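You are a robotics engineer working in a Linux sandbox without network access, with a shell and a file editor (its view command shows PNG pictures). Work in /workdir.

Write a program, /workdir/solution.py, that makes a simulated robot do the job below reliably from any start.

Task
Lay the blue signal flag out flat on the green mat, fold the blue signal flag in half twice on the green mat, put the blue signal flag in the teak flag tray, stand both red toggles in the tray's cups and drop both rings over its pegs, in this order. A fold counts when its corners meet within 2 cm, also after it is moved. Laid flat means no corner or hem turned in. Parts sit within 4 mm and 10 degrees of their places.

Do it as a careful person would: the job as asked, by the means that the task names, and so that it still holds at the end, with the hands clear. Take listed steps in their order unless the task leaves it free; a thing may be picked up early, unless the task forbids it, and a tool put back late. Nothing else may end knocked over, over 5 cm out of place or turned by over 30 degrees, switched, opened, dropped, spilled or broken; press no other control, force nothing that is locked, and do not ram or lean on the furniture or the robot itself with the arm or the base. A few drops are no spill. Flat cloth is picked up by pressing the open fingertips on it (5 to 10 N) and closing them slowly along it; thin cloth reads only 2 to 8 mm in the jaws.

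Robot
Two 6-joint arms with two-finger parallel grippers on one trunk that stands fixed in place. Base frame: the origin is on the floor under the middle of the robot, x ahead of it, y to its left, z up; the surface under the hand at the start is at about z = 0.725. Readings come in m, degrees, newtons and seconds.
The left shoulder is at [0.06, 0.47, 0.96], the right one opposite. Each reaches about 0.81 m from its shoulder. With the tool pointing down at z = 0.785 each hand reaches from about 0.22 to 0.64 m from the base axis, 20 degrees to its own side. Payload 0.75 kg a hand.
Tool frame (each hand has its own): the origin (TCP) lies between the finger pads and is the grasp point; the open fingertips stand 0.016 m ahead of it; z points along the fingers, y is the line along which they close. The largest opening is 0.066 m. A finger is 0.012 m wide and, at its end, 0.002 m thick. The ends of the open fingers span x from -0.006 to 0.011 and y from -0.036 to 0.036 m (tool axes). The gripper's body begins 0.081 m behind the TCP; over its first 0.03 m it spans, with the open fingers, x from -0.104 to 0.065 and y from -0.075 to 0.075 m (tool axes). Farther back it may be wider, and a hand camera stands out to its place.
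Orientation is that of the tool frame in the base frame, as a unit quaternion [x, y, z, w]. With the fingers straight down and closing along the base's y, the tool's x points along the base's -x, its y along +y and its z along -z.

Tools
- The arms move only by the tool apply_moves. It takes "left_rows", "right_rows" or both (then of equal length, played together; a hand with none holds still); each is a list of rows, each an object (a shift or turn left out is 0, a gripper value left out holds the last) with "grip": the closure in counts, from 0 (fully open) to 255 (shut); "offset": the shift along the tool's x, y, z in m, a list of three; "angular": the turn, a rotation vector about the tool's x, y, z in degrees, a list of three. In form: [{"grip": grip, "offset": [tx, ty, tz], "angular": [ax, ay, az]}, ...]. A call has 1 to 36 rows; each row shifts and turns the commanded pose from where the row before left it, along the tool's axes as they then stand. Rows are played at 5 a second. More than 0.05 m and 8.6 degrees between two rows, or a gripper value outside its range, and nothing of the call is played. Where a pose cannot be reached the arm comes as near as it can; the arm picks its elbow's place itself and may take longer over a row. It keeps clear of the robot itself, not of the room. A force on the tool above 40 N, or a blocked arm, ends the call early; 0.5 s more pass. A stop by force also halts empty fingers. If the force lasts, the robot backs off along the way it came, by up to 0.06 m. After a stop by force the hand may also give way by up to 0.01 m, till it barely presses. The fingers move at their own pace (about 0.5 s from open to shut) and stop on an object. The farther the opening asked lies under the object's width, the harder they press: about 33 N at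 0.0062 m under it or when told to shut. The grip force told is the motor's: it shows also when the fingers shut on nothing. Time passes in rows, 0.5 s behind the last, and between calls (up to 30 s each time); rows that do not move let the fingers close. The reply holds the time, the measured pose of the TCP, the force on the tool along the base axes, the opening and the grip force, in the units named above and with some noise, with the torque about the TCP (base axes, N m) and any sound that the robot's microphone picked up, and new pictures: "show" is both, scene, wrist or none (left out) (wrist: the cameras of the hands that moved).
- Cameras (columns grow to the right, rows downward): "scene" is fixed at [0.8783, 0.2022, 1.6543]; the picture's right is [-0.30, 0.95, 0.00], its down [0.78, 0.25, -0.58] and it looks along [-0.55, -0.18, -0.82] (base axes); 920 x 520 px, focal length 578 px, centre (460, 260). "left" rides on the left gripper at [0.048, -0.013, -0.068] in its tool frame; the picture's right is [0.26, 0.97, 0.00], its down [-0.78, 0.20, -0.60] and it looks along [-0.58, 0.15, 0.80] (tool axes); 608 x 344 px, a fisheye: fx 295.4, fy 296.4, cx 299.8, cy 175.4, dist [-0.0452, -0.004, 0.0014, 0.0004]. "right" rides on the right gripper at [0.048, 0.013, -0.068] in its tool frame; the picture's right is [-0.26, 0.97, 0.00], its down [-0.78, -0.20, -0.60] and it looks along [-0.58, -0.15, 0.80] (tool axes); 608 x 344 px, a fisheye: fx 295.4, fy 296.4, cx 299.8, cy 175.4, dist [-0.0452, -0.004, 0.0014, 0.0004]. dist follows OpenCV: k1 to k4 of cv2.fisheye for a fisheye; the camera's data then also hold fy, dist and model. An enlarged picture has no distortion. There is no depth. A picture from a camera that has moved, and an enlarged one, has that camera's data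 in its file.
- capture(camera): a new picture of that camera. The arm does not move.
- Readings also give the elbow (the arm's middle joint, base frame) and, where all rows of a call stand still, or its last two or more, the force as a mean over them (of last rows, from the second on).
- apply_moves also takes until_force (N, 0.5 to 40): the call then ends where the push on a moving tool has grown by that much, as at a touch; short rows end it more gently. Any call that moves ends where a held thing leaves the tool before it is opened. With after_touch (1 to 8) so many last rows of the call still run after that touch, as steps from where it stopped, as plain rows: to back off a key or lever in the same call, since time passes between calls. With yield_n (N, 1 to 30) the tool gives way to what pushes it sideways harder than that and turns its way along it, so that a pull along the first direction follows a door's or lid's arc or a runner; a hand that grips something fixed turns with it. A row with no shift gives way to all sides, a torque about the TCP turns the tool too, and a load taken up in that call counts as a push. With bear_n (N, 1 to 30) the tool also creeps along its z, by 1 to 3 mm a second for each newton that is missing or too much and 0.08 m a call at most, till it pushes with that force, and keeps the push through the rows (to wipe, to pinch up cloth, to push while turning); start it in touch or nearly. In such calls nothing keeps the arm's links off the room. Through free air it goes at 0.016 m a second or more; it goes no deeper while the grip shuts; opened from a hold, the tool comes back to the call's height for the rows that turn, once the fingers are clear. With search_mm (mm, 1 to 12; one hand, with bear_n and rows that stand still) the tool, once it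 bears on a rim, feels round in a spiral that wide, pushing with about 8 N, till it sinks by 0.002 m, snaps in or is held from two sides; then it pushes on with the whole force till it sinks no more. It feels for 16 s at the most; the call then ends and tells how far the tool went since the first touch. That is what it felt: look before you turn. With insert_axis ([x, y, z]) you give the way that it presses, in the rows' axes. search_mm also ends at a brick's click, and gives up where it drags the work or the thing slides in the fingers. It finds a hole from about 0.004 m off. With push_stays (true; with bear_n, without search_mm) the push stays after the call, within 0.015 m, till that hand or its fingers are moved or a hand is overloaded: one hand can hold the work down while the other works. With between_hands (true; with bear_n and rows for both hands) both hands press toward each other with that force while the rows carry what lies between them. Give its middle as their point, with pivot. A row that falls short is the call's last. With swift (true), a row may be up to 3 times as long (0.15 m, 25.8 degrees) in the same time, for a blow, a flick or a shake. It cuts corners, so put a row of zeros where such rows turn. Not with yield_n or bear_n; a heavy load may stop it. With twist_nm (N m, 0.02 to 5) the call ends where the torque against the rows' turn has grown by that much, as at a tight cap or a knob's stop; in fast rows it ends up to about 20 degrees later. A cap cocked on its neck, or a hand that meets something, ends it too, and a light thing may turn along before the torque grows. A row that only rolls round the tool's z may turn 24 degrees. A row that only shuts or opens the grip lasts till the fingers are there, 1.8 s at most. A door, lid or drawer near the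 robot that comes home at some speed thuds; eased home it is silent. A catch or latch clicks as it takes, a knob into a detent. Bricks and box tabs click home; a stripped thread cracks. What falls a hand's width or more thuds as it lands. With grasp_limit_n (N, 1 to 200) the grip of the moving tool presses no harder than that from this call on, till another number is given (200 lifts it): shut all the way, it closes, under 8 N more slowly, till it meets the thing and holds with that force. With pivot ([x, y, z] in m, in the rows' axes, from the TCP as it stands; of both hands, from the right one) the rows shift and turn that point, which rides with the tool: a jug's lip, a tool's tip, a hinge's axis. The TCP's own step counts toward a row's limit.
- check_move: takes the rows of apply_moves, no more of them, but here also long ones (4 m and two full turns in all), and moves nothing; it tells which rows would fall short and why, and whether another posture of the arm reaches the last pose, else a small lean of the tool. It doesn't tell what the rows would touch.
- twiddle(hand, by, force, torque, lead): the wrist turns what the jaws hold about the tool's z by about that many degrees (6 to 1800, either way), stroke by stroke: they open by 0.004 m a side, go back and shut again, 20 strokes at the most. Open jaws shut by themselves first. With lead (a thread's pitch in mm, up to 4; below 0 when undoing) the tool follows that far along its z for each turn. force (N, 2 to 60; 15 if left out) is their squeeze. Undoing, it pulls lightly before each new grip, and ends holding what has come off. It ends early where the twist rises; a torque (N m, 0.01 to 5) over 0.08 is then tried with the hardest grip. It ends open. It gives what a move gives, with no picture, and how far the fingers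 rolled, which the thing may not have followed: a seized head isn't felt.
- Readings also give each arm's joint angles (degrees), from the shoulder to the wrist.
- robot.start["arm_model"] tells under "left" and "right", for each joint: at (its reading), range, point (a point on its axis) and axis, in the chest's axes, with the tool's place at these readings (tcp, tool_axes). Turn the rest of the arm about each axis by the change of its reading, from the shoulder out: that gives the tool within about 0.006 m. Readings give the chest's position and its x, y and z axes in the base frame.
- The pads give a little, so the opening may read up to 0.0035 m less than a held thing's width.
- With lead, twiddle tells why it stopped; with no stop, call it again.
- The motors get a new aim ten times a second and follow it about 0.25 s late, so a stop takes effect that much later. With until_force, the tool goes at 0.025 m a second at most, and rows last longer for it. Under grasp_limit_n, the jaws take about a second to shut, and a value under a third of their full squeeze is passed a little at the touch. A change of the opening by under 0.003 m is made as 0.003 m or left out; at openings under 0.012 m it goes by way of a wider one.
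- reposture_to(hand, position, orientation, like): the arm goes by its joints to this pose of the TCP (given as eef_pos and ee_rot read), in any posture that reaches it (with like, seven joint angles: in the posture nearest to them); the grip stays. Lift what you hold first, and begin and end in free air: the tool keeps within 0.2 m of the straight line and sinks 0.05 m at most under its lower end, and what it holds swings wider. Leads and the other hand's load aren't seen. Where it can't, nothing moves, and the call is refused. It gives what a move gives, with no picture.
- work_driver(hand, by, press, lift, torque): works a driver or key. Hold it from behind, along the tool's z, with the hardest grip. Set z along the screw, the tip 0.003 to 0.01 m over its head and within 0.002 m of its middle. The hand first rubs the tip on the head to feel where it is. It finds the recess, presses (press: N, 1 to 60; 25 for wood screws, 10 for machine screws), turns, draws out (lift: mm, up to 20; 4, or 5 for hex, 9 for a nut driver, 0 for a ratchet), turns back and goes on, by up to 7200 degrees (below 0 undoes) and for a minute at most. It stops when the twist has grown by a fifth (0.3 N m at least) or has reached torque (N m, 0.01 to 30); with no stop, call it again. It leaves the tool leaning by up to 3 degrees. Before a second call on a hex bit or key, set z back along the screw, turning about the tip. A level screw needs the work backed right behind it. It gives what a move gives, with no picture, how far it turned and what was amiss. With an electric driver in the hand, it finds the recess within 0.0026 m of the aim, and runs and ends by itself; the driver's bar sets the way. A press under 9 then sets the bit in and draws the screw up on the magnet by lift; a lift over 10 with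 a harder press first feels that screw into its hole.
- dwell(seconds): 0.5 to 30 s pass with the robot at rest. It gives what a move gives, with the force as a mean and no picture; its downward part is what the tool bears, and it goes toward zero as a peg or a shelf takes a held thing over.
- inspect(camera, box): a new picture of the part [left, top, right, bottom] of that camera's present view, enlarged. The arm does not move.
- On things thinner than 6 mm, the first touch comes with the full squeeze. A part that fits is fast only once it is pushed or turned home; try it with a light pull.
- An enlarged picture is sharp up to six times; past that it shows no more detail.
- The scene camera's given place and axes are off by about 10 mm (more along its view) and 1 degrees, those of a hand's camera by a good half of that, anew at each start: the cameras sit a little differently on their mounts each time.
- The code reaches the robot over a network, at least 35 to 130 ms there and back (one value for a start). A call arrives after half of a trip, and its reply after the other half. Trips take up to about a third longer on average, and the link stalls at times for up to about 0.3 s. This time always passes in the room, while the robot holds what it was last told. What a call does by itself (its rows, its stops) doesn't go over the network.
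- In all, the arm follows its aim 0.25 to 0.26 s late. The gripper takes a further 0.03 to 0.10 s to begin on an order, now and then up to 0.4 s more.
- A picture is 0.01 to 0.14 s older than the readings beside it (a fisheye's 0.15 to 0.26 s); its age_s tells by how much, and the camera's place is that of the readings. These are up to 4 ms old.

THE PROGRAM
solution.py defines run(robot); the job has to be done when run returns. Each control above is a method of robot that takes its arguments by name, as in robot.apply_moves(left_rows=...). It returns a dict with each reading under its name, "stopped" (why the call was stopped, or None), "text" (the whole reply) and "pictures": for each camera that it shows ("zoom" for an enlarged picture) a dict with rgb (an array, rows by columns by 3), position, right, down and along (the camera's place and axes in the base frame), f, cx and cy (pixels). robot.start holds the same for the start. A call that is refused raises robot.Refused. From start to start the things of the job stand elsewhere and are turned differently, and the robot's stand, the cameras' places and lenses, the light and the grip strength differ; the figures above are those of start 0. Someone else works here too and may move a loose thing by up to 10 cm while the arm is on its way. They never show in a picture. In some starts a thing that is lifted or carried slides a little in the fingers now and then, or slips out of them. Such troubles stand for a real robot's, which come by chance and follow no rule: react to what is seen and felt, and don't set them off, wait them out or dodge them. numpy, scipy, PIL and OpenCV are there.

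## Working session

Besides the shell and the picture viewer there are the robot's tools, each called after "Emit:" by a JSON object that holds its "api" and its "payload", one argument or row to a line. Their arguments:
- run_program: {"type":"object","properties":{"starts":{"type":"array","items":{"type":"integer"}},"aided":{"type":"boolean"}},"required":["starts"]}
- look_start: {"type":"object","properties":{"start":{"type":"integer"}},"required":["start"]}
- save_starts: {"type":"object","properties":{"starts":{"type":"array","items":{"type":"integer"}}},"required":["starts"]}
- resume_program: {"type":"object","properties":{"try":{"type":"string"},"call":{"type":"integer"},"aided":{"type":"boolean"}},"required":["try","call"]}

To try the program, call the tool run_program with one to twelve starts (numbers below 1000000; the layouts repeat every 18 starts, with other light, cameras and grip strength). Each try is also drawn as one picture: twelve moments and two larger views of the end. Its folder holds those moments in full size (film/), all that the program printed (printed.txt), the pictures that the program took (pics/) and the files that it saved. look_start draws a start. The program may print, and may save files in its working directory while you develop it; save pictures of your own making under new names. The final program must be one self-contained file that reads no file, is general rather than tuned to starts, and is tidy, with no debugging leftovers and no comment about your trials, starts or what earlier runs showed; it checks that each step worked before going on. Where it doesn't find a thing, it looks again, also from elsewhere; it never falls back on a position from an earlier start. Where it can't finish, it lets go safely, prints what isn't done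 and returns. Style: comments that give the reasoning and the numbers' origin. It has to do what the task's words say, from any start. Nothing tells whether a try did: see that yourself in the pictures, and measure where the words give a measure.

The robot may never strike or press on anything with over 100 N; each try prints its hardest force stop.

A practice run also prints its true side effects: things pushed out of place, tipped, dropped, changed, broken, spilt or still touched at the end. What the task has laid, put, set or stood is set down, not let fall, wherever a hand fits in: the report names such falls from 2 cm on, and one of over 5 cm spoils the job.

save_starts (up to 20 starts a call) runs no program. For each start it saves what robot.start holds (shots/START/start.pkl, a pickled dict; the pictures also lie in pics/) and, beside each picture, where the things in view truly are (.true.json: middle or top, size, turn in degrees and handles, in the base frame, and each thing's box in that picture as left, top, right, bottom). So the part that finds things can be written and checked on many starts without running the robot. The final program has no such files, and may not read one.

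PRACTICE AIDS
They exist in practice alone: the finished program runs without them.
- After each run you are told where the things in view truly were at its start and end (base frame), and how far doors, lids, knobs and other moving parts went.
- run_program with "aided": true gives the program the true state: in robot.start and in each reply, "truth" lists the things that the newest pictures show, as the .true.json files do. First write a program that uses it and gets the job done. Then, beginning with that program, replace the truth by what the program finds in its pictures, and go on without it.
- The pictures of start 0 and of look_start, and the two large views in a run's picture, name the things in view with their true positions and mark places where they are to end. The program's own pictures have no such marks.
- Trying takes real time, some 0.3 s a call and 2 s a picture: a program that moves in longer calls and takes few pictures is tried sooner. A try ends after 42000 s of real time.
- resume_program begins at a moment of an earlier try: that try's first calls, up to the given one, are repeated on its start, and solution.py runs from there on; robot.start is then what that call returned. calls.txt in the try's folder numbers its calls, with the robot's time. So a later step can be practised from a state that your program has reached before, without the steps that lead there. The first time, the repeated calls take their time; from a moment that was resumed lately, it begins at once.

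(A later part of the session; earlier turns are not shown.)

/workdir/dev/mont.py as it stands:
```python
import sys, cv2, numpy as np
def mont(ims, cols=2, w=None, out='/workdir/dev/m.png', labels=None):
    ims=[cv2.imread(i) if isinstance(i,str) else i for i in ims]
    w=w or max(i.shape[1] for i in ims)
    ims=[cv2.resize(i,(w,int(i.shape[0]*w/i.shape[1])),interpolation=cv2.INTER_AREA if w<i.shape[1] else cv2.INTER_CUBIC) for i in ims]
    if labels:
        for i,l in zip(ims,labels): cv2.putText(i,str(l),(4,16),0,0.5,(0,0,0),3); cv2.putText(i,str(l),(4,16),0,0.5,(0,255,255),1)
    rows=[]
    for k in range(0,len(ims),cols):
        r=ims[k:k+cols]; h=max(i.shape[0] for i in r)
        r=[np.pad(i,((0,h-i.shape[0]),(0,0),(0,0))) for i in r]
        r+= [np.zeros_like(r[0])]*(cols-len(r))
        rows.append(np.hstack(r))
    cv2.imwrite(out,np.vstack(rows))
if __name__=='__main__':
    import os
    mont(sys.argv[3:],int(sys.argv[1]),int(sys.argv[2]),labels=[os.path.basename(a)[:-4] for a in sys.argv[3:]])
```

Emit:
{"api": "run_program", "payload": {
  "starts": [235,236,237,239,241,243,244,245,246,248,249,251],
  "aided": true
}}

```text
start 235: the program ran to its end; ended at 192 s after 139 calls; force stops 0; side effects: none; picture: runs/054_start235/film.png
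truly, at the start (base frame, m): blue signal flag middle [0.466, -0.03, 0.732], its own corners [[0.327, 0.091, 0.725], [0.318, -0.163, 0.736], [0.618, -0.155, 0.725], [0.622, 0.04, 0.727]], 63% lying open; green mat top [0.465, -0.045, 0.725], turned -90.0 degrees; teak flag tray inside top [0.512, -0.373, 0.731], turned -96.0 degrees; teak flag tray middle [0.487, -0.371, 0.741], turned -96.0 degrees; flag toggle middle [0.302, 0.32, 0.734], turned 84.0 degrees; halyard ring middle [0.382, 0.382, 0.728], turned -20.0 degrees; flag toggle middle [0.498, 0.3, 0.734], turned -92.0 degrees; halyard ring middle [0.351, 0.215, 0.737], turned 100.0 degrees; toggle board middle [0.394, 0.277, 0.733], turned -94.0 degrees
truly, at the end (base frame, m): blue signal flag middle [0.501, -0.469, 0.737], its own corners [[0.57, -0.418, 0.736], [0.556, -0.423, 0.731], [0.569, -0.427, 0.732], [0.562, -0.413, 0.735]], 16% lying open; green mat top [0.465, -0.045, 0.725], turned -90.0 degrees; teak flag tray inside top [0.509, -0.445, 0.731], turned -95.0 degrees; teak flag tray middle [0.484, -0.443, 0.741], turned -95.0 degrees; flag toggle middle [0.302, 0.32, 0.734], turned 84.0 degrees; halyard ring middle [0.382, 0.382, 0.728], turned -20.0 degrees; flag toggle middle [0.498, 0.3, 0.734], turned -92.0 degrees; halyard ring middle [0.351, 0.215, 0.737], turned 100.0 degrees; toggle board middle [0.394, 0.277, 0.733], turned -94.0 degrees; teak scrubbing brush middle [0.945, -0.415, 0.745], turned -97.0 degrees; winch grease tin middle [0.95, -0.58, 0.745], turned -70.0 degrees

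start 236: the program ran to its end; ended at 172 s after 122 calls; force stops 0; side effects: none; picture: runs/054_start236/film.png
truly, at the start (base frame, m): blue signal flag middle [0.416, 0.07, 0.732], its own corners [[0.277, 0.191, 0.725], [0.268, -0.063, 0.736], [0.568, -0.055, 0.725], [0.572, 0.14, 0.727]], 63% lying open; green mat top [0.415, 0.055, 0.725], turned -90.0 degrees; teak flag tray inside top [0.47, -0.278, 0.731], turned -106.0 degrees; teak flag tray middle [0.446, -0.271, 0.741], turned -106.0 degrees; flag toggle middle [0.272, 0.475, 0.747], turned -56.0 degrees; halyard ring middle [0.261, 0.421, 0.728], turned -168.0 degrees; flag toggle middle [0.381, 0.326, 0.756], turned -105.0 degrees; halyard ring middle [0.289, 0.363, 0.737], turned -153.0 degrees; toggle board middle [0.35, 0.385, 0.733], turned -90.0 degrees
truly, at the end (base frame, m): blue signal flag middle [0.453, -0.443, 0.739], its own corners [[0.553, -0.417, 0.732], [0.529, -0.406, 0.732], [0.541, -0.415, 0.731], [0.546, -0.41, 0.743]], 17% lying open; green mat top [0.415, 0.055, 0.725], turned -90.0 degrees; teak flag tray inside top [0.467, -0.413, 0.731], turned -106.0 degrees; teak flag tray middle [0.443, -0.406, 0.741], turned -106.0 degrees; flag toggle middle [0.272, 0.475, 0.747], turned -56.0 degrees; halyard ring middle [0.261, 0.421, 0.728], turned -168.0 degrees; flag toggle middle [0.381, 0.326, 0.756], turned -105.0 degrees; halyard ring middle [0.289, 0.363, 0.737], turned -153.0 degrees; toggle board middle [0.35, 0.385, 0.733], turned -90.0 degrees; winch grease tin middle [0.9, -0.48, 0.745], turned -70.0 degrees; teak scrubbing brush middle [0.895, -0.315, 0.745], turned -97.0 degrees

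start 237: the program ran to its end; ended at 160 s after 123 calls; force stops 0; side effects: none; picture: runs/054_start237/film.png
truly, at the start (base frame, m): blue signal flag middle [0.416, -0.03, 0.732], its own corners [[0.277, 0.091, 0.725], [0.268, -0.163, 0.736], [0.568, -0.155, 0.725], [0.572, 0.04, 0.727]], 63% lying open; green mat top [0.415, -0.045, 0.725], turned -90.0 degrees; teak flag tray inside top [0.394, -0.436, 0.731], turned -101.0 degrees; teak flag tray middle [0.369, -0.431, 0.741], turned -101.0 degrees; flag toggle middle [0.297, 0.31, 0.734], turned -86.0 degrees; halyard ring middle [0.353, 0.386, 0.728], turned -95.0 degrees; flag toggle middle [0.429, 0.309, 0.756], turned 125.0 degrees; halyard ring middle [0.327, 0.241, 0.737], turned 90.0 degrees; toggle board middle [0.389, 0.27, 0.733], turned -91.0 degrees
truly, at the end (base frame, m): blue signal flag middle [0.43, -0.477, 0.738], its own corners [[0.507, -0.43, 0.739], [0.503, -0.427, 0.736], [0.505, -0.427, 0.735], [0.506, -0.433, 0.735]], 16% lying open; green mat top [0.415, -0.045, 0.725], turned -90.0 degrees; teak flag tray inside top [0.441, -0.464, 0.731], turned -100.0 degrees; teak flag tray middle [0.416, -0.46, 0.741], turned -100.0 degrees; flag toggle middle [0.297, 0.31, 0.734], turned -86.0 degrees; halyard ring middle [0.353, 0.386, 0.728], turned -95.0 degrees; flag toggle middle [0.429, 0.309, 0.756], turned 125.0 degrees; halyard ring middle [0.327, 0.241, 0.737], turned 90.0 degrees; toggle board middle [0.389, 0.27, 0.733], turned -91.0 degrees; teak scrubbing brush middle [0.895, -0.415, 0.745], turned -97.0 degrees; winch grease tin middle [0.9, -0.58, 0.745], turned -70.0 degrees

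start 239: the program ran to its end; ended at 160 s after 113 calls; force stops 0; side effects: none; picture: runs/054_start239/film.png
truly, at the start (base frame, m): blue signal flag middle [0.416, -0.03, 0.732], its own corners [[0.277, 0.091, 0.725], [0.268, -0.163, 0.736], [0.568, -0.155, 0.725], [0.572, 0.04, 0.727]], 63% lying open; green mat top [0.415, -0.045, 0.725], turned -90.0 degrees; teak flag tray inside top [0.41, -0.312, 0.731], turned -85.0 degrees; teak flag tray middle [0.385, -0.314, 0.741], turned -85.0 degrees; flag toggle middle [0.276, 0.396, 0.747], turned 141.0 degrees; halyard ring middle [0.334, 0.378, 0.728], turned -102.0 degrees; flag toggle middle [0.368, 0.281, 0.756], turned 175.0 degrees; halyard ring middle [0.416, 0.356, 0.734], turned -18.0 degrees; toggle board middle [0.35, 0.285, 0.733], turned -90.0 degrees
truly, at the end (base frame, m): blue signal flag middle [0.409, -0.464, 0.739], its own corners [[0.473, -0.397, 0.742], [0.479, -0.397, 0.74], [0.482, -0.399, 0.734], [0.471, -0.4, 0.743]], 16% lying open; green mat top [0.415, -0.045, 0.725], turned -90.0 degrees; teak flag tray inside top [0.414, -0.435, 0.731], turned -86.0 degrees; teak flag tray middle [0.389, -0.436, 0.741], turned -86.0 degrees; flag toggle middle [0.276, 0.396, 0.747], turned 141.0 degrees; halyard ring middle [0.334, 0.378, 0.728], turned -102.0 degrees; flag toggle middle [0.368, 0.281, 0.756], turned 175.0 degrees; halyard ring middle [0.416, 0.356, 0.734], turned -18.0 degrees; toggle board middle [0.35, 0.285, 0.733], turned -90.0 degrees; teak scrubbing brush middle [0.895, -0.415, 0.745], turned -97.0 degrees

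start 241: the program ran to its end; ended at 187 s after 124 calls; force stops 0; side effects: none; picture: runs/054_start241/film.png
truly, at the start (base frame, m): blue signal flag middle [0.416, 0.07, 0.733], its own corners [[0.277, 0.192, 0.725], [0.267, -0.061, 0.735], [0.565, -0.05, 0.743], [0.572, 0.14, 0.727]], 62% lying open; green mat top [0.415, 0.055, 0.725], turned -90.0 degrees; teak flag tray inside top [0.468, -0.207, 0.731], turned -70.0 degrees; teak flag tray middle [0.445, -0.216, 0.741], turned -70.0 degrees; flag toggle middle [0.323, 0.516, 0.747], turned -12.0 degrees; halyard ring middle [0.268, 0.481, 0.728], turned -68.0 degrees; flag toggle middle [0.355, 0.326, 0.756], turned 142.0 degrees; halyard ring middle [0.403, 0.383, 0.737], turned -159.0 degrees; toggle board middle [0.352, 0.358, 0.733], turned -88.0 degrees
truly, at the end (base frame, m): blue signal flag middle [0.481, -0.38, 0.739], its own corners [[0.519, -0.31, 0.734], [0.51, -0.32, 0.732], [0.513, -0.31, 0.732], [0.511, -0.313, 0.731]], 14% lying open; green mat top [0.415, 0.055, 0.725], turned -90.0 degrees; teak flag tray inside top [0.472, -0.37, 0.731], turned -70.0 degrees; teak flag tray middle [0.448, -0.379, 0.741], turned -70.0 degrees; flag toggle middle [0.323, 0.516, 0.747], turned -12.0 degrees; halyard ring middle [0.268, 0.481, 0.728], turned -68.0 degrees; flag toggle middle [0.355, 0.326, 0.756], turned 142.0 degrees; halyard ring middle [0.403, 0.383, 0.737], turned -159.0 degrees; toggle board middle [0.352, 0.358, 0.733], turned -88.0 degrees; teak scrubbing brush middle [0.895, -0.315, 0.745], turned -97.0 degrees; winch grease tin middle [0.9, -0.48, 0.745], turned -70.0 degrees

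start 243: the program ran to its end; ended at 293 s after 232 calls; force stops 0; side effects: none; picture: runs/054_start243/film.png
truly, at the start (base frame, m): blue signal flag middle [0.416, 0.07, 0.732], its own corners [[0.277, 0.191, 0.725], [0.268, -0.063, 0.736], [0.568, -0.055, 0.725], [0.572, 0.14, 0.727]], 63% lying open; green mat top [0.415, 0.055, 0.725], turned -90.0 degrees; teak flag tray inside top [0.438, -0.302, 0.731], turned -63.0 degrees; teak flag tray middle [0.416, -0.314, 0.741], turned -63.0 degrees; flag toggle middle [0.254, 0.485, 0.747], turned -100.0 degrees; halyard ring middle [0.353, 0.441, 0.737], turned 67.0 degrees; flag toggle middle [0.252, 0.315, 0.734], turned 90.0 degrees; halyard ring middle [0.341, 0.323, 0.737], turned -137.0 degrees; toggle board middle [0.343, 0.381, 0.733], turned -84.0 degrees
truly, at the end (base frame, m): blue signal flag middle [0.443, -0.332, 0.739], its own corners [[0.455, -0.266, 0.736], [0.45, -0.269, 0.739], [0.45, -0.267, 0.734], [0.459, -0.27, 0.741]], 10% lying open; green mat top [0.415, 0.055, 0.725], turned -90.0 degrees; teak flag tray inside top [0.445, -0.389, 0.731], turned -64.0 degrees; teak flag tray middle [0.422, -0.4, 0.741], turned -64.0 degrees; flag toggle middle [0.254, 0.485, 0.747], turned -100.0 degrees; halyard ring middle [0.353, 0.441, 0.737], turned 67.0 degrees; flag toggle middle [0.252, 0.315, 0.734], turned 90.0 degrees; halyard ring middle [0.341, 0.323, 0.737], turned -137.0 degrees; toggle board middle [0.343, 0.381, 0.733], turned -84.0 degrees
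TROUBLE the flag's corners are not to be seen

start 244: the program ran to its end; ended at 156 s after 112 calls; force stops 0; side effects: none; picture: runs/054_start244/film.png
truly, at the start (base frame, m): blue signal flag middle [0.416, -0.03, 0.732], its own corners [[0.277, 0.091, 0.725], [0.268, -0.163, 0.736], [0.568, -0.155, 0.725], [0.572, 0.04, 0.727]], 63% lying open; green mat top [0.415, -0.045, 0.725], turned -90.0 degrees; teak flag tray inside top [0.389, -0.426, 0.731], turned -88.0 degrees; teak flag tray middle [0.364, -0.427, 0.741], turned -88.0 degrees; flag toggle middle [0.379, 0.378, 0.747], turned 138.0 degrees; halyard ring middle [0.304, 0.405, 0.728], turned 136.0 degrees; flag toggle middle [0.424, 0.211, 0.756], turned 82.0 degrees; halyard ring middle [0.333, 0.211, 0.744], turned -73.0 degrees; toggle board middle [0.354, 0.251, 0.733], turned -73.0 degrees
truly, at the end (base frame, m): blue signal flag middle [0.415, -0.467, 0.739], its own corners [[0.487, -0.407, 0.74], [0.487, -0.403, 0.74], [0.493, -0.407, 0.733], [0.476, -0.406, 0.742]], 18% lying open; green mat top [0.415, -0.045, 0.725], turned -90.0 degrees; teak flag tray inside top [0.413, -0.439, 0.731], turned -87.0 degrees; teak flag tray middle [0.388, -0.44, 0.741], turned -87.0 degrees; flag toggle middle [0.379, 0.378, 0.747], turned 138.0 degrees; halyard ring middle [0.304, 0.405, 0.728], turned 136.0 degrees; flag toggle middle [0.424, 0.211, 0.756], turned 82.0 degrees; halyard ring middle [0.333, 0.211, 0.744], turned -73.0 degrees; toggle board middle [0.354, 0.251, 0.733], turned -73.0 degrees; teak scrubbing brush middle [0.895, -0.415, 0.745], turned -97.0 degrees; winch grease tin middle [0.9, -0.58, 0.745], turned -70.0 degrees

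start 245: the program ran to its end; ended at 158 s after 111 calls; force stops 0; side effects: none; picture: runs/054_start245/film.png
truly, at the start (base frame, m): blue signal flag middle [0.416, 0.07, 0.732], its own corners [[0.277, 0.191, 0.725], [0.268, -0.063, 0.736], [0.568, -0.055, 0.725], [0.572, 0.14, 0.727]], 63% lying open; green mat top [0.415, 0.055, 0.725], turned -90.0 degrees; teak flag tray inside top [0.442, -0.31, 0.731], turned -82.0 degrees; teak flag tray middle [0.417, -0.313, 0.741], turned -82.0 degrees; flag toggle middle [0.313, 0.499, 0.747], turned -75.0 degrees; halyard ring middle [0.26, 0.478, 0.728], turned -14.0 degrees; flag toggle middle [0.401, 0.323, 0.756], turned 74.0 degrees; halyard ring middle [0.28, 0.316, 0.734], turned 148.0 degrees; toggle board middle [0.351, 0.381, 0.733], turned -91.0 degrees
truly, at the end (base frame, m): blue signal flag middle [0.369, -0.01, 0.731], its own corners [[0.478, 0.021, 0.731], [0.447, 0.062, 0.733], [0.448, 0.057, 0.726], [0.458, 0.036, 0.739]], 21% lying open; green mat top [0.415, 0.055, 0.725], turned -90.0 degrees; teak flag tray inside top [0.441, -0.372, 0.731], turned -82.0 degrees; teak flag tray middle [0.416, -0.375, 0.741], turned -82.0 degrees; halyard ring middle [0.26, 0.478, 0.728], turned -14.0 degrees; flag toggle middle [0.401, 0.323, 0.756], turned 74.0 degrees; halyard ring middle [0.28, 0.316, 0.734], turned 148.0 degrees; toggle board middle [0.351, 0.381, 0.733], turned -91.0 degrees
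TROUBLE a place is out of reach

start 246: the program ran to its end; ended at 140 s after 95 calls; force stops 0; side effects: none; picture: runs/054_start246/film.png
truly, at the start (base frame, m): blue signal flag middle [0.416, 0.12, 0.732], its own corners [[0.277, 0.241, 0.725], [0.268, -0.013, 0.736], [0.568, -0.005, 0.725], [0.572, 0.19, 0.727]], 63% lying open; green mat top [0.415, 0.105, 0.725], turned -90.0 degrees; teak flag tray inside top [0.432, -0.278, 0.731], turned -93.0 degrees; teak flag tray middle [0.407, -0.277, 0.741], turned -93.0 degrees; flag toggle middle [0.259, 0.498, 0.747], turned 37.0 degrees; halyard ring middle [0.362, 0.527, 0.728], turned -75.0 degrees; flag toggle middle [0.326, 0.372, 0.756], turned 173.0 degrees; halyard ring middle [0.32, 0.439, 0.737], turned 144.0 degrees; toggle board middle [0.35, 0.435, 0.733], turned -90.0 degrees
truly, at the end (base frame, m): blue signal flag middle [0.423, -0.366, 0.74], its own corners [[0.534, -0.339, 0.74], [0.505, -0.321, 0.732], [0.51, -0.33, 0.731], [0.506, -0.328, 0.741]], 17% lying open; green mat top [0.415, 0.105, 0.725], turned -90.0 degrees; teak flag tray inside top [0.432, -0.333, 0.731], turned -94.0 degrees; teak flag tray middle [0.407, -0.331, 0.741], turned -94.0 degrees; flag toggle middle [0.259, 0.498, 0.747], turned 37.0 degrees; halyard ring middle [0.362, 0.527, 0.728], turned -75.0 degrees; flag toggle middle [0.326, 0.372, 0.756], turned 173.0 degrees; halyard ring middle [0.32, 0.439, 0.737], turned 144.0 degrees; toggle board middle [0.35, 0.435, 0.733], turned -90.0 degrees; teak scrubbing brush middle [0.895, -0.265, 0.745], turned -97.0 degrees; winch grease tin middle [0.9, -0.43, 0.745], turned -70.0 degrees

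start 248: the program ran to its end; ended at 157 s after 112 calls; force stops 0; side effects: none; picture: runs/054_start248/film.png
truly, at the start (base frame, m): blue signal flag middle [0.466, -0.08, 0.732], its own corners [[0.327, 0.041, 0.725], [0.318, -0.213, 0.736], [0.618, -0.205, 0.725], [0.622, -0.01, 0.727]], 63% lying open; green mat top [0.465, -0.095, 0.725], turned -90.0 degrees; teak flag tray inside top [0.493, -0.411, 0.731], turned -72.0 degrees; teak flag tray middle [0.469, -0.418, 0.741], turned -72.0 degrees; flag toggle middle [0.437, 0.36, 0.747], turned -60.0 degrees; halyard ring middle [0.351, 0.316, 0.728], turned 21.0 degrees; flag toggle middle [0.305, 0.219, 0.734], turned 82.0 degrees; halyard ring middle [0.39, 0.246, 0.741], turned 167.0 degrees; toggle board middle [0.4, 0.235, 0.733], turned -90.0 degrees
truly, at the end (base frame, m): blue signal flag middle [0.492, -0.486, 0.738], its own corners [[0.532, -0.415, 0.747], [0.538, -0.396, 0.741], [0.545, -0.401, 0.732], [0.521, -0.415, 0.74]], 17% lying open; green mat top [0.465, -0.095, 0.725], turned -90.0 degrees; teak flag tray inside top [0.49, -0.458, 0.731], turned -73.0 degrees; teak flag tray middle [0.466, -0.466, 0.741], turned -73.0 degrees; flag toggle middle [0.437, 0.36, 0.747], turned -60.0 degrees; halyard ring middle [0.351, 0.316, 0.728], turned 21.0 degrees; flag toggle middle [0.305, 0.219, 0.734], turned 82.0 degrees; halyard ring middle [0.39, 0.246, 0.741], turned 167.0 degrees; toggle board middle [0.4, 0.235, 0.733], turned -90.0 degrees; teak scrubbing brush middle [0.945, -0.465, 0.745], turned -97.0 degrees

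start 249: the program ran to its end; ended at 185 s after 137 calls; force stops 0; side effects: none; picture: runs/054_start249/film.png
truly, at the start (base frame, m): blue signal flag middle [0.416, -0.03, 0.732], its own corners [[0.277, 0.091, 0.725], [0.268, -0.163, 0.736], [0.568, -0.155, 0.725], [0.572, 0.04, 0.727]], 63% lying open; green mat top [0.415, -0.045, 0.725], turned -90.0 degrees; teak flag tray inside top [0.394, -0.397, 0.731], turned -104.0 degrees; teak flag tray middle [0.37, -0.39, 0.741], turned -104.0 degrees; flag toggle middle [0.372, 0.427, 0.734], turned -155.0 degrees; halyard ring middle [0.298, 0.356, 0.734], turned -77.0 degrees; flag toggle middle [0.401, 0.374, 0.734], turned 162.0 degrees; halyard ring middle [0.425, 0.238, 0.735], turned -94.0 degrees; toggle board middle [0.35, 0.285, 0.733], turned -90.0 degrees
truly, at the end (base frame, m): blue signal flag middle [0.379, -0.001, 0.728], its own corners [[0.278, 0.153, 0.725], [0.309, -0.111, 0.746], [0.44, -0.186, 0.727], [0.456, 0.136, 0.728]], 36% lying open; green mat top [0.415, -0.045, 0.725], turned -90.0 degrees; teak flag tray inside top [0.43, -0.469, 0.731], turned -105.0 degrees; teak flag tray middle [0.406, -0.463, 0.741], turned -105.0 degrees; flag toggle middle [0.372, 0.427, 0.734], turned -155.0 degrees; halyard ring middle [0.298, 0.356, 0.734], turned -77.0 degrees; flag toggle middle [0.401, 0.374, 0.734], turned 162.0 degrees; halyard ring middle [0.425, 0.238, 0.735], turned -94.0 degrees; toggle board middle [0.35, 0.285, 0.733], turned -90.0 degrees
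TROUBLE the flag does not lie flat

start 251: the program ran to its end; ended at 184 s after 139 calls; force stops 0; side effects: none; picture: runs/054_start251/film.png
truly, at the start (base frame, m): blue signal flag middle [0.416, -0.03, 0.732], its own corners [[0.277, 0.091, 0.725], [0.268, -0.163, 0.736], [0.568, -0.155, 0.725], [0.572, 0.04, 0.727]], 63% lying open; green mat top [0.415, -0.045, 0.725], turned -90.0 degrees; teak flag tray inside top [0.426, -0.382, 0.731], turned -114.0 degrees; teak flag tray middle [0.403, -0.372, 0.741], turned -114.0 degrees; flag toggle middle [0.313, 0.401, 0.747], turned 142.0 degrees; halyard ring middle [0.371, 0.386, 0.728], turned -47.0 degrees; flag toggle middle [0.406, 0.215, 0.756], turned -60.0 degrees; halyard ring middle [0.361, 0.285, 0.737], turned -129.0 degrees; toggle board middle [0.348, 0.259, 0.733], turned -79.0 degrees
truly, at the end (base frame, m): blue signal flag middle [0.446, -0.499, 0.739], its own corners [[0.527, -0.474, 0.734], [0.523, -0.465, 0.735], [0.525, -0.467, 0.736], [0.523, -0.477, 0.746]], 17% lying open; green mat top [0.415, -0.045, 0.725], turned -90.0 degrees; teak flag tray inside top [0.44, -0.486, 0.731], turned -114.0 degrees; teak flag tray middle [0.418, -0.475, 0.741], turned -114.0 degrees; flag toggle middle [0.313, 0.401, 0.747], turned 142.0 degrees; halyard ring middle [0.371, 0.386, 0.728], turned -47.0 degrees; flag toggle middle [0.406, 0.215, 0.756], turned -60.0 degrees; halyard ring middle [0.361, 0.285, 0.737], turned -129.0 degrees; toggle board middle [0.348, 0.259, 0.733], turned -79.0 degrees; teak scrubbing brush middle [0.895, -0.415, 0.745], turned -97.0 degrees; winch grease tin middle [0.9, -0.58, 0.745], turned -70.0 degrees
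```

```bash
cd /workdir; for d in runs/054_start*; do echo "== $d"; grep -h -E '^GATHER|^P FOLD1|^Q pinched|^Q again|^Q FOLD2|^Q SQ|^Q STOWED|^Q END|   grip|TROUBLE|GIVE' $d/log.txt | cut -c1-170; done
```

```text
== runs/054_start235
GATHER [0.065]
   grip l w1.5 20.1 r w1.8 20.1
P FOLD1   t58 L short/in/z [-1, 6] [3, 11] R [-3, 3] [0, 0] at [451, 156] [443, -223] 0.44 0.743
Q pinched t76 MAX 318 H 318 at [449,-36] [[2,160,3],[-3,-158,0],[0,-156,0],[0,156,11]] top 0.756 w66.0 w2.7 
   grip r w2.7 5.1
Q again   t100 MAX 260 H 260 at [460,-22] [[-13,128,3],[11,-130,0],[19,-122,0],[-16,124,11]] top 0.753 w66.0 w2.5 
   grip r w2.2 20.1
Q FOLD2   t108 MAX 37 H 37 at [480,-22] [[-2,12,4],[-9,1,1],[14,-22,2],[-4,8,12]] top 0.764 w66.0 w25.0 
Q SQ      t127 MAX 16 H 12 at [500,-17] [[3,2,11],[-8,-1,0],[3,-6,1],[1,5,7]] top 0.765 w66.0 w12.5 
Q SQ      t142 MAX 15 H 15 at [508,-11] [[5,4,2],[-8,-3,1],[3,-8,1],[-1,6,5]] top 0.765 w66.0 w11.5 
Q SQ      t159 MAX 15 H 14 at [519,-3] [[6,-2,6],[-8,-2,0],[3,-2,1],[0,5,2]] top 0.764 w66.0 w11.8 
Q STOWED  t192 MAX 16 H 16 at [561,-419] [[6,2,11],[-8,-3,6],[5,-7,7],[-2,7,10]] top 0.764 w66.0 w66.0 
== runs/054_start236
GATHER [0.065]
   grip l w1.7 19.7 r w1.7 19.6
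P FOLD1   t86 L short/in/z [-4, 7] [4, 11] R [-3, 0] [0, 1] at [451, 214] [446, -164] 0.47 0.742
Q pinched t107 MAX 299 H 299 at [451,23] [[-2,151,4],[-1,-148,0],[4,-148,1],[0,145,14]] top 0.769 w2.1 w65.9 
   grip l w2.1 32.7
Q again   t124 MAX 231 H 231 at [455,27] [[-3,117,4],[-3,-114,0],[9,-110,0],[-2,107,12]] top 0.776 w2.5 w65.9 
   grip l w2.1 20.4
Q FOLD2   t132 MAX 22 H 22 at [433,54] [[9,1,3],[-13,2,2],[1,-6,0],[4,2,13]] top 0.767 w25.0 w65.9 
Q STOWED  t172 MAX 26 H 26 at [543,-410] [[11,-5,7],[-13,6,7],[-1,-3,6],[4,2,18]] top 0.774 w64.0 w65.9 
== runs/054_start237
GATHER [0.044]
   grip l w1.7 17.6 r w1.7 17.9
P FOLD1   t57 L short/in/z [3, 4] [3, 11] R [-6, 2] [0, 0] at [449, 158] [443, -219] 0.48 0.742
Q pinched t74 MAX 321 H 321 at [451,-33] [[7,162,3],[-7,-159,0],[-1,-158,0],[3,156,13]] top 0.757 w66.1 w2.0 
   grip r w2.0 29.3
Q again   t88 MAX 243 H 243 at [459,-38] [[5,123,2],[-6,-120,0],[0,-120,0],[0,117,11]] top 0.766 w66.1 w2.5 
   grip r w2.2 17.7
Q FOLD2   t96 MAX 21 H 21 at [436,-41] [[7,-3,5],[-10,8,7],[1,2,2],[2,-9,12]] top 0.762 w66.1 w24.9 
Q SQ      t114 MAX 10 H 10 at [440,-32] [[3,-2,3],[-3,4,2],[-2,2,0],[1,-5,3]] top 0.761 w66.1 w12.3 
Q SQ      t158 MAX 7 H 7 at [496,-430] [[2,-1,14],[-2,2,11],[0,2,10],[1,-4,10]] top 0.77 w66.1 w12.0 
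Q STOWED  t160 MAX 7 H 7 at [496,-430] [[2,-1,14],[-2,2,11],[0,2,10],[1,-4,10]] top 0.77 w66.1 w66.1 
== runs/054_start239
GATHER [0.044]
   grip l w1.6 17.8 r w1.6 18.7
P FOLD1   t65 L short/in/z [2, 7] [3, 16] R [2, 3] [0, 1] at [451, 154] [444, -224] 0.45 0.742
Q pinched t85 MAX 313 H 313 at [464,-32] [[-6,158,3],[8,-155,0],[6,-154,1],[-8,151,15]] top 0.751 w65.6 w1.6 
   grip r w1.6 30.1
Q again   t102 MAX 256 H 256 at [461,-41] [[-8,130,2],[10,-124,0],[8,-125,2],[-11,119,17]] top 0.761 w65.6 w2.2 
   grip r w2.2 18.6
Q FOLD2   t111 MAX 22 H 18 at [442,-22] [[-5,3,9],[4,3,9],[10,-3,1],[-8,-3,14]] top 0.761 w65.6 w25.0 
Q SQ      t128 MAX 11 H 8 at [452,-12] [[-3,1,6],[3,2,5],[4,-2,1],[-4,-1,9]] top 0.76 w65.6 w12.2 
Q STOWED  t160 MAX 14 H 11 at [480,-398] [[-3,1,17],[3,1,15],[6,-1,9],[-5,-2,18]] top 0.771 w65.6 w65.9 
== runs/054_start241
GATHER [0.065]
   grip l w1.6 20.2 r w1.6 20.1
P FOLD1   t64 L short/in/z [-3, 5] [3, 14] R [-2, 1] [0, 0] at [449, 213] [442, -166] 0.46 0.746
Q pinched t84 MAX 306 H 306 at [455,31] [[-8,154,2],[4,-152,0],[9,-149,0],[-5,148,15]] top 0.76 w3.2 w66.0 
   grip l w1.6 32.9
Q again   t100 MAX 225 H 225 at [462,26] [[-5,114,12],[-2,-111,0],[9,-100,0],[-1,98,20]] top 0.767 w2.8 w66.0 
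   grip l w2.0 20.5
Q FOLD2   t113 MAX 25 H 24 at [433,66] [[2,7,9],[-11,4,6],[8,-11,1],[2,-2,16]] top 0.763 w25.0 w66.0 
Q SQ      t135 MAX 13 H 13 at [443,86] [[4,6,0],[-5,-3,0],[3,-7,1],[-1,3,4]] top 0.766 w12.0 w66.0 
Q SQ      t184 MAX 14 H 13 at [513,-316] [[6,3,9],[-3,-7,7],[0,3,7],[-2,0,6]] top 0.771 w66.0 w12.4 
Q STOWED  t186 MAX 14 H 13 at [513,-316] [[6,3,9],[-3,-7,7],[0,3,7],[-2,0,6]] top 0.771 w66.0 w66.0 
== runs/054_start243
GATHER [0.065]
   grip l w1.6 20.8 r w1.6 20.1
P FOLD1   t58 L short/in/z [-2, 1] [3, 10] R [-2, 1] [0, 0] at [448, 217] [442, -161] 0.46 0.741
Q pinched t88 MAX 306 H 306 at [452,24] [[9,152,3],[-10,-152,0],[-7,-150,0],[8,150,10]] top 0.747 w2.6 w65.9 
   grip l w2.2 6.6
Q again   t104 MAX 239 H 239 at [456,27] [[9,118,3],[-8,-120,0],[-5,-116,0],[5,117,12]] top 0.761 w2.6 w65.9 
   grip l w2.2 19.7
Q FOLD2   t112 MAX 31 H 31 at [456,50] [[10,-5,4],[-14,15,6],[1,-3,1],[4,-8,11]] top 0.757 w25.0 w65.9 
Q SQ      t134 MAX 17 H 16 at [463,75] [[3,0,4],[-6,7,7],[3,-6,0],[1,-2,4]] top 0.756 w12.5 w65.9 
Q SQ      t148 MAX 12 H 12 at [481,88] [[2,-1,2],[-5,7,2],[-1,-4,0],[3,-1,5]] top 0.757 w11.5 w65.9 
Q SQ      t166 MAX 17 H 16 at [479,129] [[5,-1,2],[-10,3,9],[2,-5,0],[4,2,2]] top 0.759 w11.8 w65.9 
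Q SQ      t183 MAX 28 H 28 at [482,162] [[-1,3,1],[-11,5,3],[13,-9,1],[-1,2,1]] top 0.759 w12.2 w65.9 
   WOULD GIVE UP 40
Q SQ      t237 MAX 15 H 14 at [462,-308] [[-2,3,9],[-6,-3,15],[-1,3,6],[8,-3,11]] top 0.764 w65.9 w12.2 
Q SQ      t254 MAX 12 H 11 at [464,-296] [[-1,2,7],[0,-3,13],[-5,2,6],[6,-1,9]] top 0.764 w65.9 w12.2 
Q SQ      t269 MAX 9 H 7 at [463,-283] [[0,2,10],[-3,-2,13],[-2,0,8],[4,-1,8]] top 0.764 w65.9 w12.2 
Q SQ      t286 MAX 12 H 9 at [456,-267] [[2,2,11],[-4,-1,14],[-4,1,9],[6,-2,16]] top 0.763 w65.9 w12.2 
TROUBLE the flag's corners are not to be seen
== runs/054_start244
GATHER [0.044]
   grip l w1.8 20.0 r w1.8 20.0
P FOLD1   t60 L short/in/z [4, 4] [3, 12] R [-3, 3] [0, 1] at [454, 154] [447, -225] 0.48 0.743
Q pinched t78 MAX 316 H 316 at [462,-33] [[-4,157,3],[4,-159,0],[13,-151,0],[-11,152,15]] top 0.755 w65.5 w1.8 
   grip r w1.5 26.9
Q again   t94 MAX 247 H 247 at [463,-42] [[-3,123,4],[4,-124,0],[10,-118,0],[-12,119,17]] top 0.762 w65.5 w2.5 
   grip r w2.0 19.8
Q FOLD2   t102 MAX 35 H 32 at [460,-45] [[-6,3,7],[-1,9,8],[17,-13,1],[-12,1,14]] top 0.762 w65.5 w25.0 
Q SQ      t123 MAX 16 H 15 at [474,-40] [[-1,-1,6],[2,4,7],[6,-4,2],[-8,1,7]] top 0.76 w65.5 w12.5 
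Q STOWED  t156 MAX 19 H 17 at [490,-405] [[1,-1,15],[1,3,15],[7,-1,8],[-10,0,17]] top 0.767 w65.5 w65.8 
== runs/054_start245
GATHER [0.044]
   grip l w1.9 20.0 r w1.9 20.0
P FOLD1   t60 L short/in/z [20, -1] [3, 13] R [4, 5] [0, 1] at [462, 210] [444, -167] 0.45 0.739
Q pinched t78 MAX 305 H 305 at [466,14] [[23,146,3],[-9,-152,0],[-13,-148,1],[1,154,13]] top 0.757 w1.9 w65.9 
   grip l w1.9 33.0
Q again   t92 MAX 208 H 207 at [481,8] [[20,92,4],[-9,-100,0],[-12,-98,1],[-1,106,15]] top 0.767 w1.9 w65.9 
   grip l w2.2 20.3
Q FOLD2   t101 MAX 51 H 51 at [462,40] [[20,-23,6],[-11,18,8],[-10,13,1],[0,-8,14]] top 0.753 w25.2 w65.9 
Q SQ      t128 MAX 51 H 51 at [462,40] [[20,-23,6],[-11,18,8],[-10,13,1],[0,-8,14]] top 0.753 w12.6 w65.9 
Q SQ      t158 MAX 51 H 51 at [462,40] [[20,-23,6],[-11,18,8],[-10,13,1],[0,-8,14]] top 0.753 w12.2 w65.9 
TROUBLE a place is out of reach
== runs/054_start246
GATHER [0.065]
   grip l w1.8 19.8 r w1.8 20.6
P FOLD1   t60 L short/in/z [29, -4] [6, 12] R [-2, 9] [0, 0] at [467, 260] [444, -117] 0.49 0.744
Q pinched t78 MAX 306 H 305 at [458,71] [[29,143,7],[-15,-151,0],[-14,-145,0],[0,154,14]] top 0.757 w3.4 w66.0 
   grip l w2.1 32.9
Q again   t92 MAX 202 H 202 at [469,74] [[24,97,6],[-7,-99,0],[-9,-99,1],[-6,102,9]] top 0.766 w2.1 w66.0 
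   grip l w2.1 19.7
Q FOLD2   t100 MAX 33 H 32 at [443,42] [[21,-6,5],[-8,5,2],[-3,-3,0],[-9,4,11]] top 0.769 w25.0 w66.0 
Q STOWED  t139 MAX 35 H 34 at [511,-326] [[20,-10,15],[-9,9,7],[-4,-1,6],[-8,2,16]] top 0.776 w64.0 w66.0 
== runs/054_start248
GATHER [0.065]
   grip l w1.6 20.1 r w1.6 20.6
P FOLD1   t58 L short/in/z [5, 3] [3, 11] R [-4, 6] [0, 0] at [450, 123] [443, -255] 0.46 0.742
Q pinched t76 MAX 316 H 316 at [448,-63] [[1,157,3],[0,-158,0],[4,-154,0],[-6,154,12]] top 0.758 w65.9 w3.7 
   grip r w1.6 33.1
Q again   t93 MAX 227 H 226 at [458,-77] [[5,113,12],[-5,-113,0],[2,-109,0],[-2,108,18]] top 0.761 w65.9 w2.5 
   grip r w2.7 20.4
Q FOLD2   t106 MAX 27 H 25 at [487,-38] [[0,-6,7],[-4,15,11],[14,-3,2],[-10,-6,14]] top 0.764 w65.9 w25.3 
Q SQ      t125 MAX 25 H 24 at [493,-31] [[-6,-6,15],[8,8,9],[10,2,0],[-13,-4,8]] top 0.763 w65.9 w12.3 
Q STOWED  t157 MAX 29 H 28 at [532,-405] [[-2,-8,22],[4,11,16],[11,6,7],[-13,-8,15]] top 0.776 w65.9 w66.0 
== runs/054_start249
GATHER [0.044]
TROUBLE the flag does not lie flat
== runs/054_start251
GATHER [0.044]
   grip l w1.7 17.2 r w1.7 16.9
P FOLD1   t60 L short/in/z [5, 3] [2, 11] R [-5, 2] [0, 0] at [453, 153] [447, -225] 0.46 0.744
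Q pinched t77 MAX 321 H 321 at [456,-35] [[2,160,2],[-5,-161,0],[5,-154,0],[-4,156,11]] top 0.756 w66.1 w1.7 
   grip r w1.7 26.8
Q again   t92 MAX 254 H 254 at [455,-59] [[9,127,7],[-8,-126,0],[-2,-125,0],[2,123,14]] top 0.766 w66.1 w2.6 
   grip r w2.3 17.1
Q FOLD2   t100 MAX 64 H 63 at [434,-47] [[13,-4,7],[-11,36,7],[-7,-27,0],[4,-6,13]] top 0.759 w66.1 w25.2 
Q SQ      t118 MAX 41 H 39 at [441,-36] [[6,2,5],[5,17,4],[-7,-20,0],[-4,3,34]] top 0.763 w66.1 w12.5 
Q SQ      t133 MAX 26 H 21 at [450,-26] [[8,1,5],[-3,7,0],[-9,-12,0],[5,4,15]] top 0.756 w66.1 w12.2 
Q SQ      t183 MAX 39 H 14 at [520,-472] [[5,-3,10],[1,5,9],[3,3,11],[-8,-5,45]] top 0.77 w66.1 w12.2 
Q STOWED  t184 MAX 16 H 12 at [522,-472] [[2,-3,9],[-2,6,10],[0,4,11],[-2,-6,21]] top 0.76 w66.1 w66.1 
```

```bash
cd /workdir; grep -v stroke runs/054_start249/log.txt | cut -c1-220 | head -70; for s in 245 246; do grep -v stroke runs/054_start$s/log.txt | cut -c1-220 | sed -n '1,/FOLD1/p' | tail -14; done
```

```text
GATHER [0.044]
   V tray t4 [368, -395] -15.3 err [-7, 1] -1.3
   A wall     t8 r [ 352.7 -515.5   13.6] w5.7 F [1.  1.1 1.2] 
   A slid     t10 r [ 387.6 -586.6   14.4] w6.0 F [-4.2  2.8 -1.4] 
   V tray t14 [406, -469] -15.1 err [-5, -1] -0.1
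   V outer [0, 0] [-2, 4] [-3, 1] [-2, 2]
   V exact [-2, 1] [-1, 3] [-1, -1] [12, 28]
   short [8, 128, 2, 183] [126, 153] False
S flat=False t19 C [[282,86,0],[273,-168,11],[573,-160,0],[577,35,2]] d03 299 d12 300 MAX 381 open 0.63 top 0.755 
   aim l[-2.  -4.4  2. ] r[-3.4  5.1  3. ]
   aim l[-0.4 -1.7  2. ] r[-0.6  0.4  3.2]
   V outer [1, 2] [-2, 4] [-1, 2] [6, -1]
   V exact [24, 18] [0, 3] [0, -1] [-7, 5]
   short [38, 63, 67, 48] [44, 41] False
S flat=False t36 C [[306,124,0],[292,-193,13],[526,-206,0],[569,124,11]] d03 263 d12 235 MAX 421 open 0.73 top 0.755 
   aim l[ 2.8 -2.8  2. ] r[-1.4  6.6  3.4]
   aim l[-0.2  0.1  2.1] r[-0.8  2.8  3.5]
   V outer [1, 1] [-1, 3] [-1, 1] [3, -2]
   V exact [23, 29] [-5, -22] [1, 17] [1, 28]
   short [80, 104, 109, 52] [50, 38] False
S flat=False t50 C [[302,109,0],[296,-166,10],[485,-206,0],[526,120,12]] d03 225 d12 193 MAX 367 open 0.54 top 0.755 
   aim l[ 2.3 -7.7  2.1] r[5.3 6.4 3.6]
   aim l[-2.4 -0.6  2.1] r[-2.3  2.1  3.9]
   V outer [1, 1] [-1, 3] [-1, 0] [3, -1]
   V exact [16, 23] [-1, -21] [-17, 23] [-37, 23]
   short [104, 94, 126, 48] [47, 48] False
S flat=False t65 C [[297,116,0],[297,-170,10],[469,-204,1],[497,126,13]] d03 201 d12 176 MAX 363 open 0.47 top 0.754 
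   aim l[3.9 0.2 2. ] r[3.8 2.6 3.7]
   aim l[0.1 0.6 2.2] r[-0.7 -0.8  3.9]
   V outer [1, 1] [-2, 3] [-2, 1] [-2, 4]
   V exact [25, 25] [-1, 1] [-10, 23] [-38, 22]
   short [115, 82, 131, 40] [55, 44] False
S flat=False t79 C [[291,115,1],[294,-183,11],[463,-206,1],[485,129,10]] d03 195 d12 171 MAX 366 open 0.47 top 0.756 
   aim l[10.8  3.6  0.1] r[-16.    5.9   0.2]
   aim l[ 6.8  2.7 -0.5] r[-0.1  2.5  0.1]
   V outer [3, -19] [-6, 7] [-3, -2] [-21, 22]
   V exact [18, 7] [-9, 5] None [-63, 32]
   short [128, 178, 51, 91] [151, 65] False
S flat=False t103 C [[298,43,1],[331,-182,16],[579,-191,0],[493,52,10]] d03 195 d12 249 MAX 366 open 0.38 top 0.752 
   aim l[-2.7 -9.9  1.1] r[4.  3.7 3.5]
   aim l[-3.4 -2.1  1.1] r[-0.8 -0.6  3.5]
   V outer [0, 2] [29, 2] [-3, -4] [-14, 27]
   V exact [17, 6] None None [-33, 32]
   short [133, 201, 105, 74] [198, 67] False
S flat=False t118 C [[321,35,0],[314,-140,22],[517,-233,2],[506,39,4]] d03 185 d12 224 MAX 332 open 0.33 top 0.755 
   aim l[ 3.  -5.5  1.9] r[ 7.7 -8.6  2.9]
   aim l[-0.5  1.2  1.9] r[ 0.2 -4.1  2.8]
   V outer [1, 0] [86, -50] [-2, -1] [-14, 28]
   V exact [-4, -2] None None [-19, 44]
   short [143, 43, 252, 27] [43, 11] False
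S flat=False t134 C [[283,148,0],[314,-116,21],[445,-191,2],[461,131,3]] d03 179 d12 152 MAX 376 open 0.36 top 0.751 
   aim l[6.3 3.  2.6] r[-4.9 -2.1 16.4]
   aim l[ 0.4 -0.6  2.2] r[ 0.  -0.3 15. ]
   V outer [2, 1] [14, 21] [-3, -2] [-13, 28]
   V exact [1, 0] None None [-19, 41]
   short [143, 131, 152, 26] [132, 13] True
S flat=False t162 C [[283,148,0],[314,-116,21],[445,-191,2],[461,131,3]] d03 179 d12 152 MAX 376 open 0.36 top 0.751 
   aim l[ 41.9 -29.5  14.8] r[-68.6  46.2   1.3]
   aim l[-43.4  50.5 -30.4] r[ -5.5 -10.2  14.2]
TROUBLE the flag does not lie flat
   V outer [-2, 0] [-2, 4] [-2, 1] [-4, 1]
   V exact [-3, 1] [-1, 4] [0, -1] [10, 27]
   short [9, 128, 1, 182] [127, 155] False
S flat=False t18 C [[281,187,0],[272,-67,11],[572,-59,0],[576,136,2]] d03 299 d12 300 MAX 381 open 0.63 top 0.755 
   aim l[-1.6 -8.1  2.2] r[-4.   6.8  2.7]
   aim l[-0.1 -0.7  2.3] r[-0.1  0.7  3. ]
   V outer [0, 1] [-5, 3] [-3, 0] [6, -2]
   V exact [0, 0] [-3, 2] [-1, -2] [15, 3]
   short [5, 10, 3, 24] [10, 17] True
S flat=True t32 C [[279,219,0],[283,-151,16],[580,-152,0],[574,204,12]] d03 296 d12 297 MAX 478 open 0.98 top 0.747 
   aim l[1.4 0.5 0.8] r[ 1.2 -0.6  1.2]
PINCH l w1.9 d [133, 111] r w2.2 d [125, 123]
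   grip l w1.9 20.0 r w1.9 20.0
P FOLD1   t60 L short/in/z [20, -1] [3, 13] R [4, 5] [0, 1] at [462, 210] [444, -167] 0.45 0.739
   V outer [-2, -2] [-1, 2] [-2, 2] [-2, 5]
   V exact [-20, 3] [0, 2] [1, 1] [12, 30]
   short [8, 128, 2, 181] [122, 153] False
S flat=False t19 C [[275,244,0],[266,-10,11],[566,-2,0],[570,193,2]] d03 299 d12 300 MAX 381 open 0.63 top 0.755 
   aim l[-2.6 -7.8  2.4] r[-2.8  5.2  3.1]
   aim l[ 0.5 -0.9  2.4] r[-1.3  0.5  3.4]
   V outer [-2, -1] [-2, 2] [2, 3] [5, 0]
   V exact [-3, -3] [0, 1] [3, 0] [18, 6]
   short [3, 12, 0, 21] [12, 12] True
S flat=True t33 C [[276,267,0],[272,-102,13],[570,-106,0],[572,254,12]] d03 297 d12 298 MAX 475 open 0.98 top 0.742 
   aim l[ 0.1 -0.3  0.5] r[-0.2  0.6  1.8]
PINCH l w1.8 d [131, 105] r w1.8 d [129, 114]
   grip l w1.8 19.8 r w1.8 20.6
P FOLD1   t60 L short/in/z [29, -4] [6, 12] R [-2, 9] [0, 0] at [467, 260] [444, -117] 0.49 0.744
```

View /workdir/runs/054_start249/film.png

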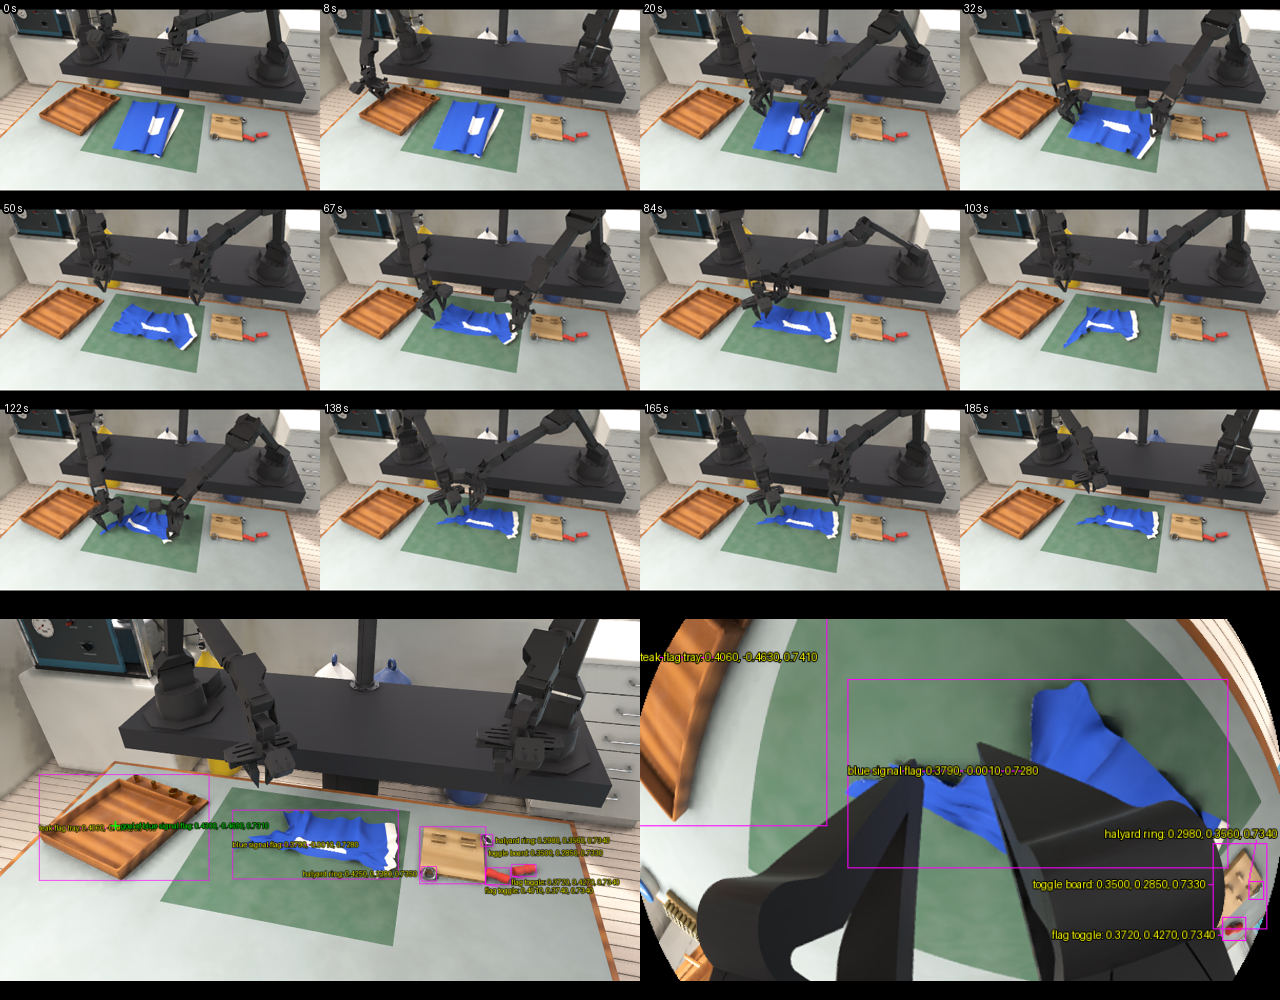

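```bash
cd /workdir; ls runs/054_start249/ | head -40; ls runs/054_start249/film; python3 dev/mont.py 2 760 runs/054_start249/s0[2-5]*.jpg runs/054_start249/film/*0[23]*; sed -n 1,60p runs/054_start249/calls.txt | cut -c1-200
```

```text
calls.txt
film
film.png
log.txt
pics
printed.txt
s01_trayr.jpg
s02_trayr.jpg
s03_sidesl.jpg
s04_sidesr.jpg
s05_sidesl.jpg
s06_sidesr.jpg
s07_sidesl.jpg
s08_sidesr.jpg
s09_sidesl.jpg
s10_sidesr.jpg
s11_sidesl.jpg
s12_sidesr.jpg
s13_sidesl.jpg
s14_sidesr.jpg
s15_sidesl.jpg
s16_sidesr.jpg
s17_sidesl.jpg
s18_sidesr.jpg
s19_sidesl.jpg
s20_sidesr.jpg
solution.py
views.pkl
00_0s.png
01_8s.png
02_20s.png
03_32s.png
04_50s.png
05_67s.png
06_84s.png
07_103s.png
08_122s.png
09_138s.png
10_165s.png
11_185s.png
1 2.0 s apply_moves
2 2.1 s capture
3 2.1 s capture
4 3.6 s apply_moves
5 5.4 s apply_moves
6 6.6 s apply_moves
7 8.0 s apply_moves
8 9.8 s apply_moves
9 11.1 s apply_moves
10 11.2 s capture
11 13.7 s apply_moves
12 14.9 s apply_moves
13 15.0 s capture
14 18.9 s apply_moves
15 20.4 s apply_moves
16 21.2 s apply_moves
17 22.0 s apply_moves
18 23.0 s apply_moves
19 23.9 s apply_moves
20 25.1 s apply_moves
21 26.3 s apply_moves
22 27.5 s apply_moves
23 28.6 s apply_moves
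24 31.1 s apply_moves
25 32.0 s apply_moves
26 33.0 s apply_moves
27 34.4 s apply_moves
28 36.4 s apply_moves
29 38.0 s apply_moves
30 38.7 s apply_moves
31 39.5 s apply_moves
32 40.4 s apply_moves
33 41.4 s apply_moves
34 42.6 s apply_moves
35 43.8 s apply_moves
36 45.1 s apply_moves
37 46.1 s apply_moves
38 47.1 s apply_moves
39 48.5 s apply_moves
40 50.5 s apply_moves
41 52.4 s apply_moves
42 53.2 s apply_moves
43 54.0 s apply_moves
44 54.8 s apply_moves
45 55.6 s apply_moves
46 56.9 s apply_moves
47 58.1 s apply_moves
48 59.5 s apply_moves
49 60.5 s apply_moves
50 61.5 s apply_moves
51 62.9 s apply_moves
52 64.9 s apply_moves
53 66.7 s apply_moves
54 67.5 s apply_moves
55 68.2 s apply_moves
56 69.1 s apply_moves
57 69.9 s apply_moves
58 71.3 s apply_moves
59 72.5 s apply_moves
60 73.4 s apply_moves
```

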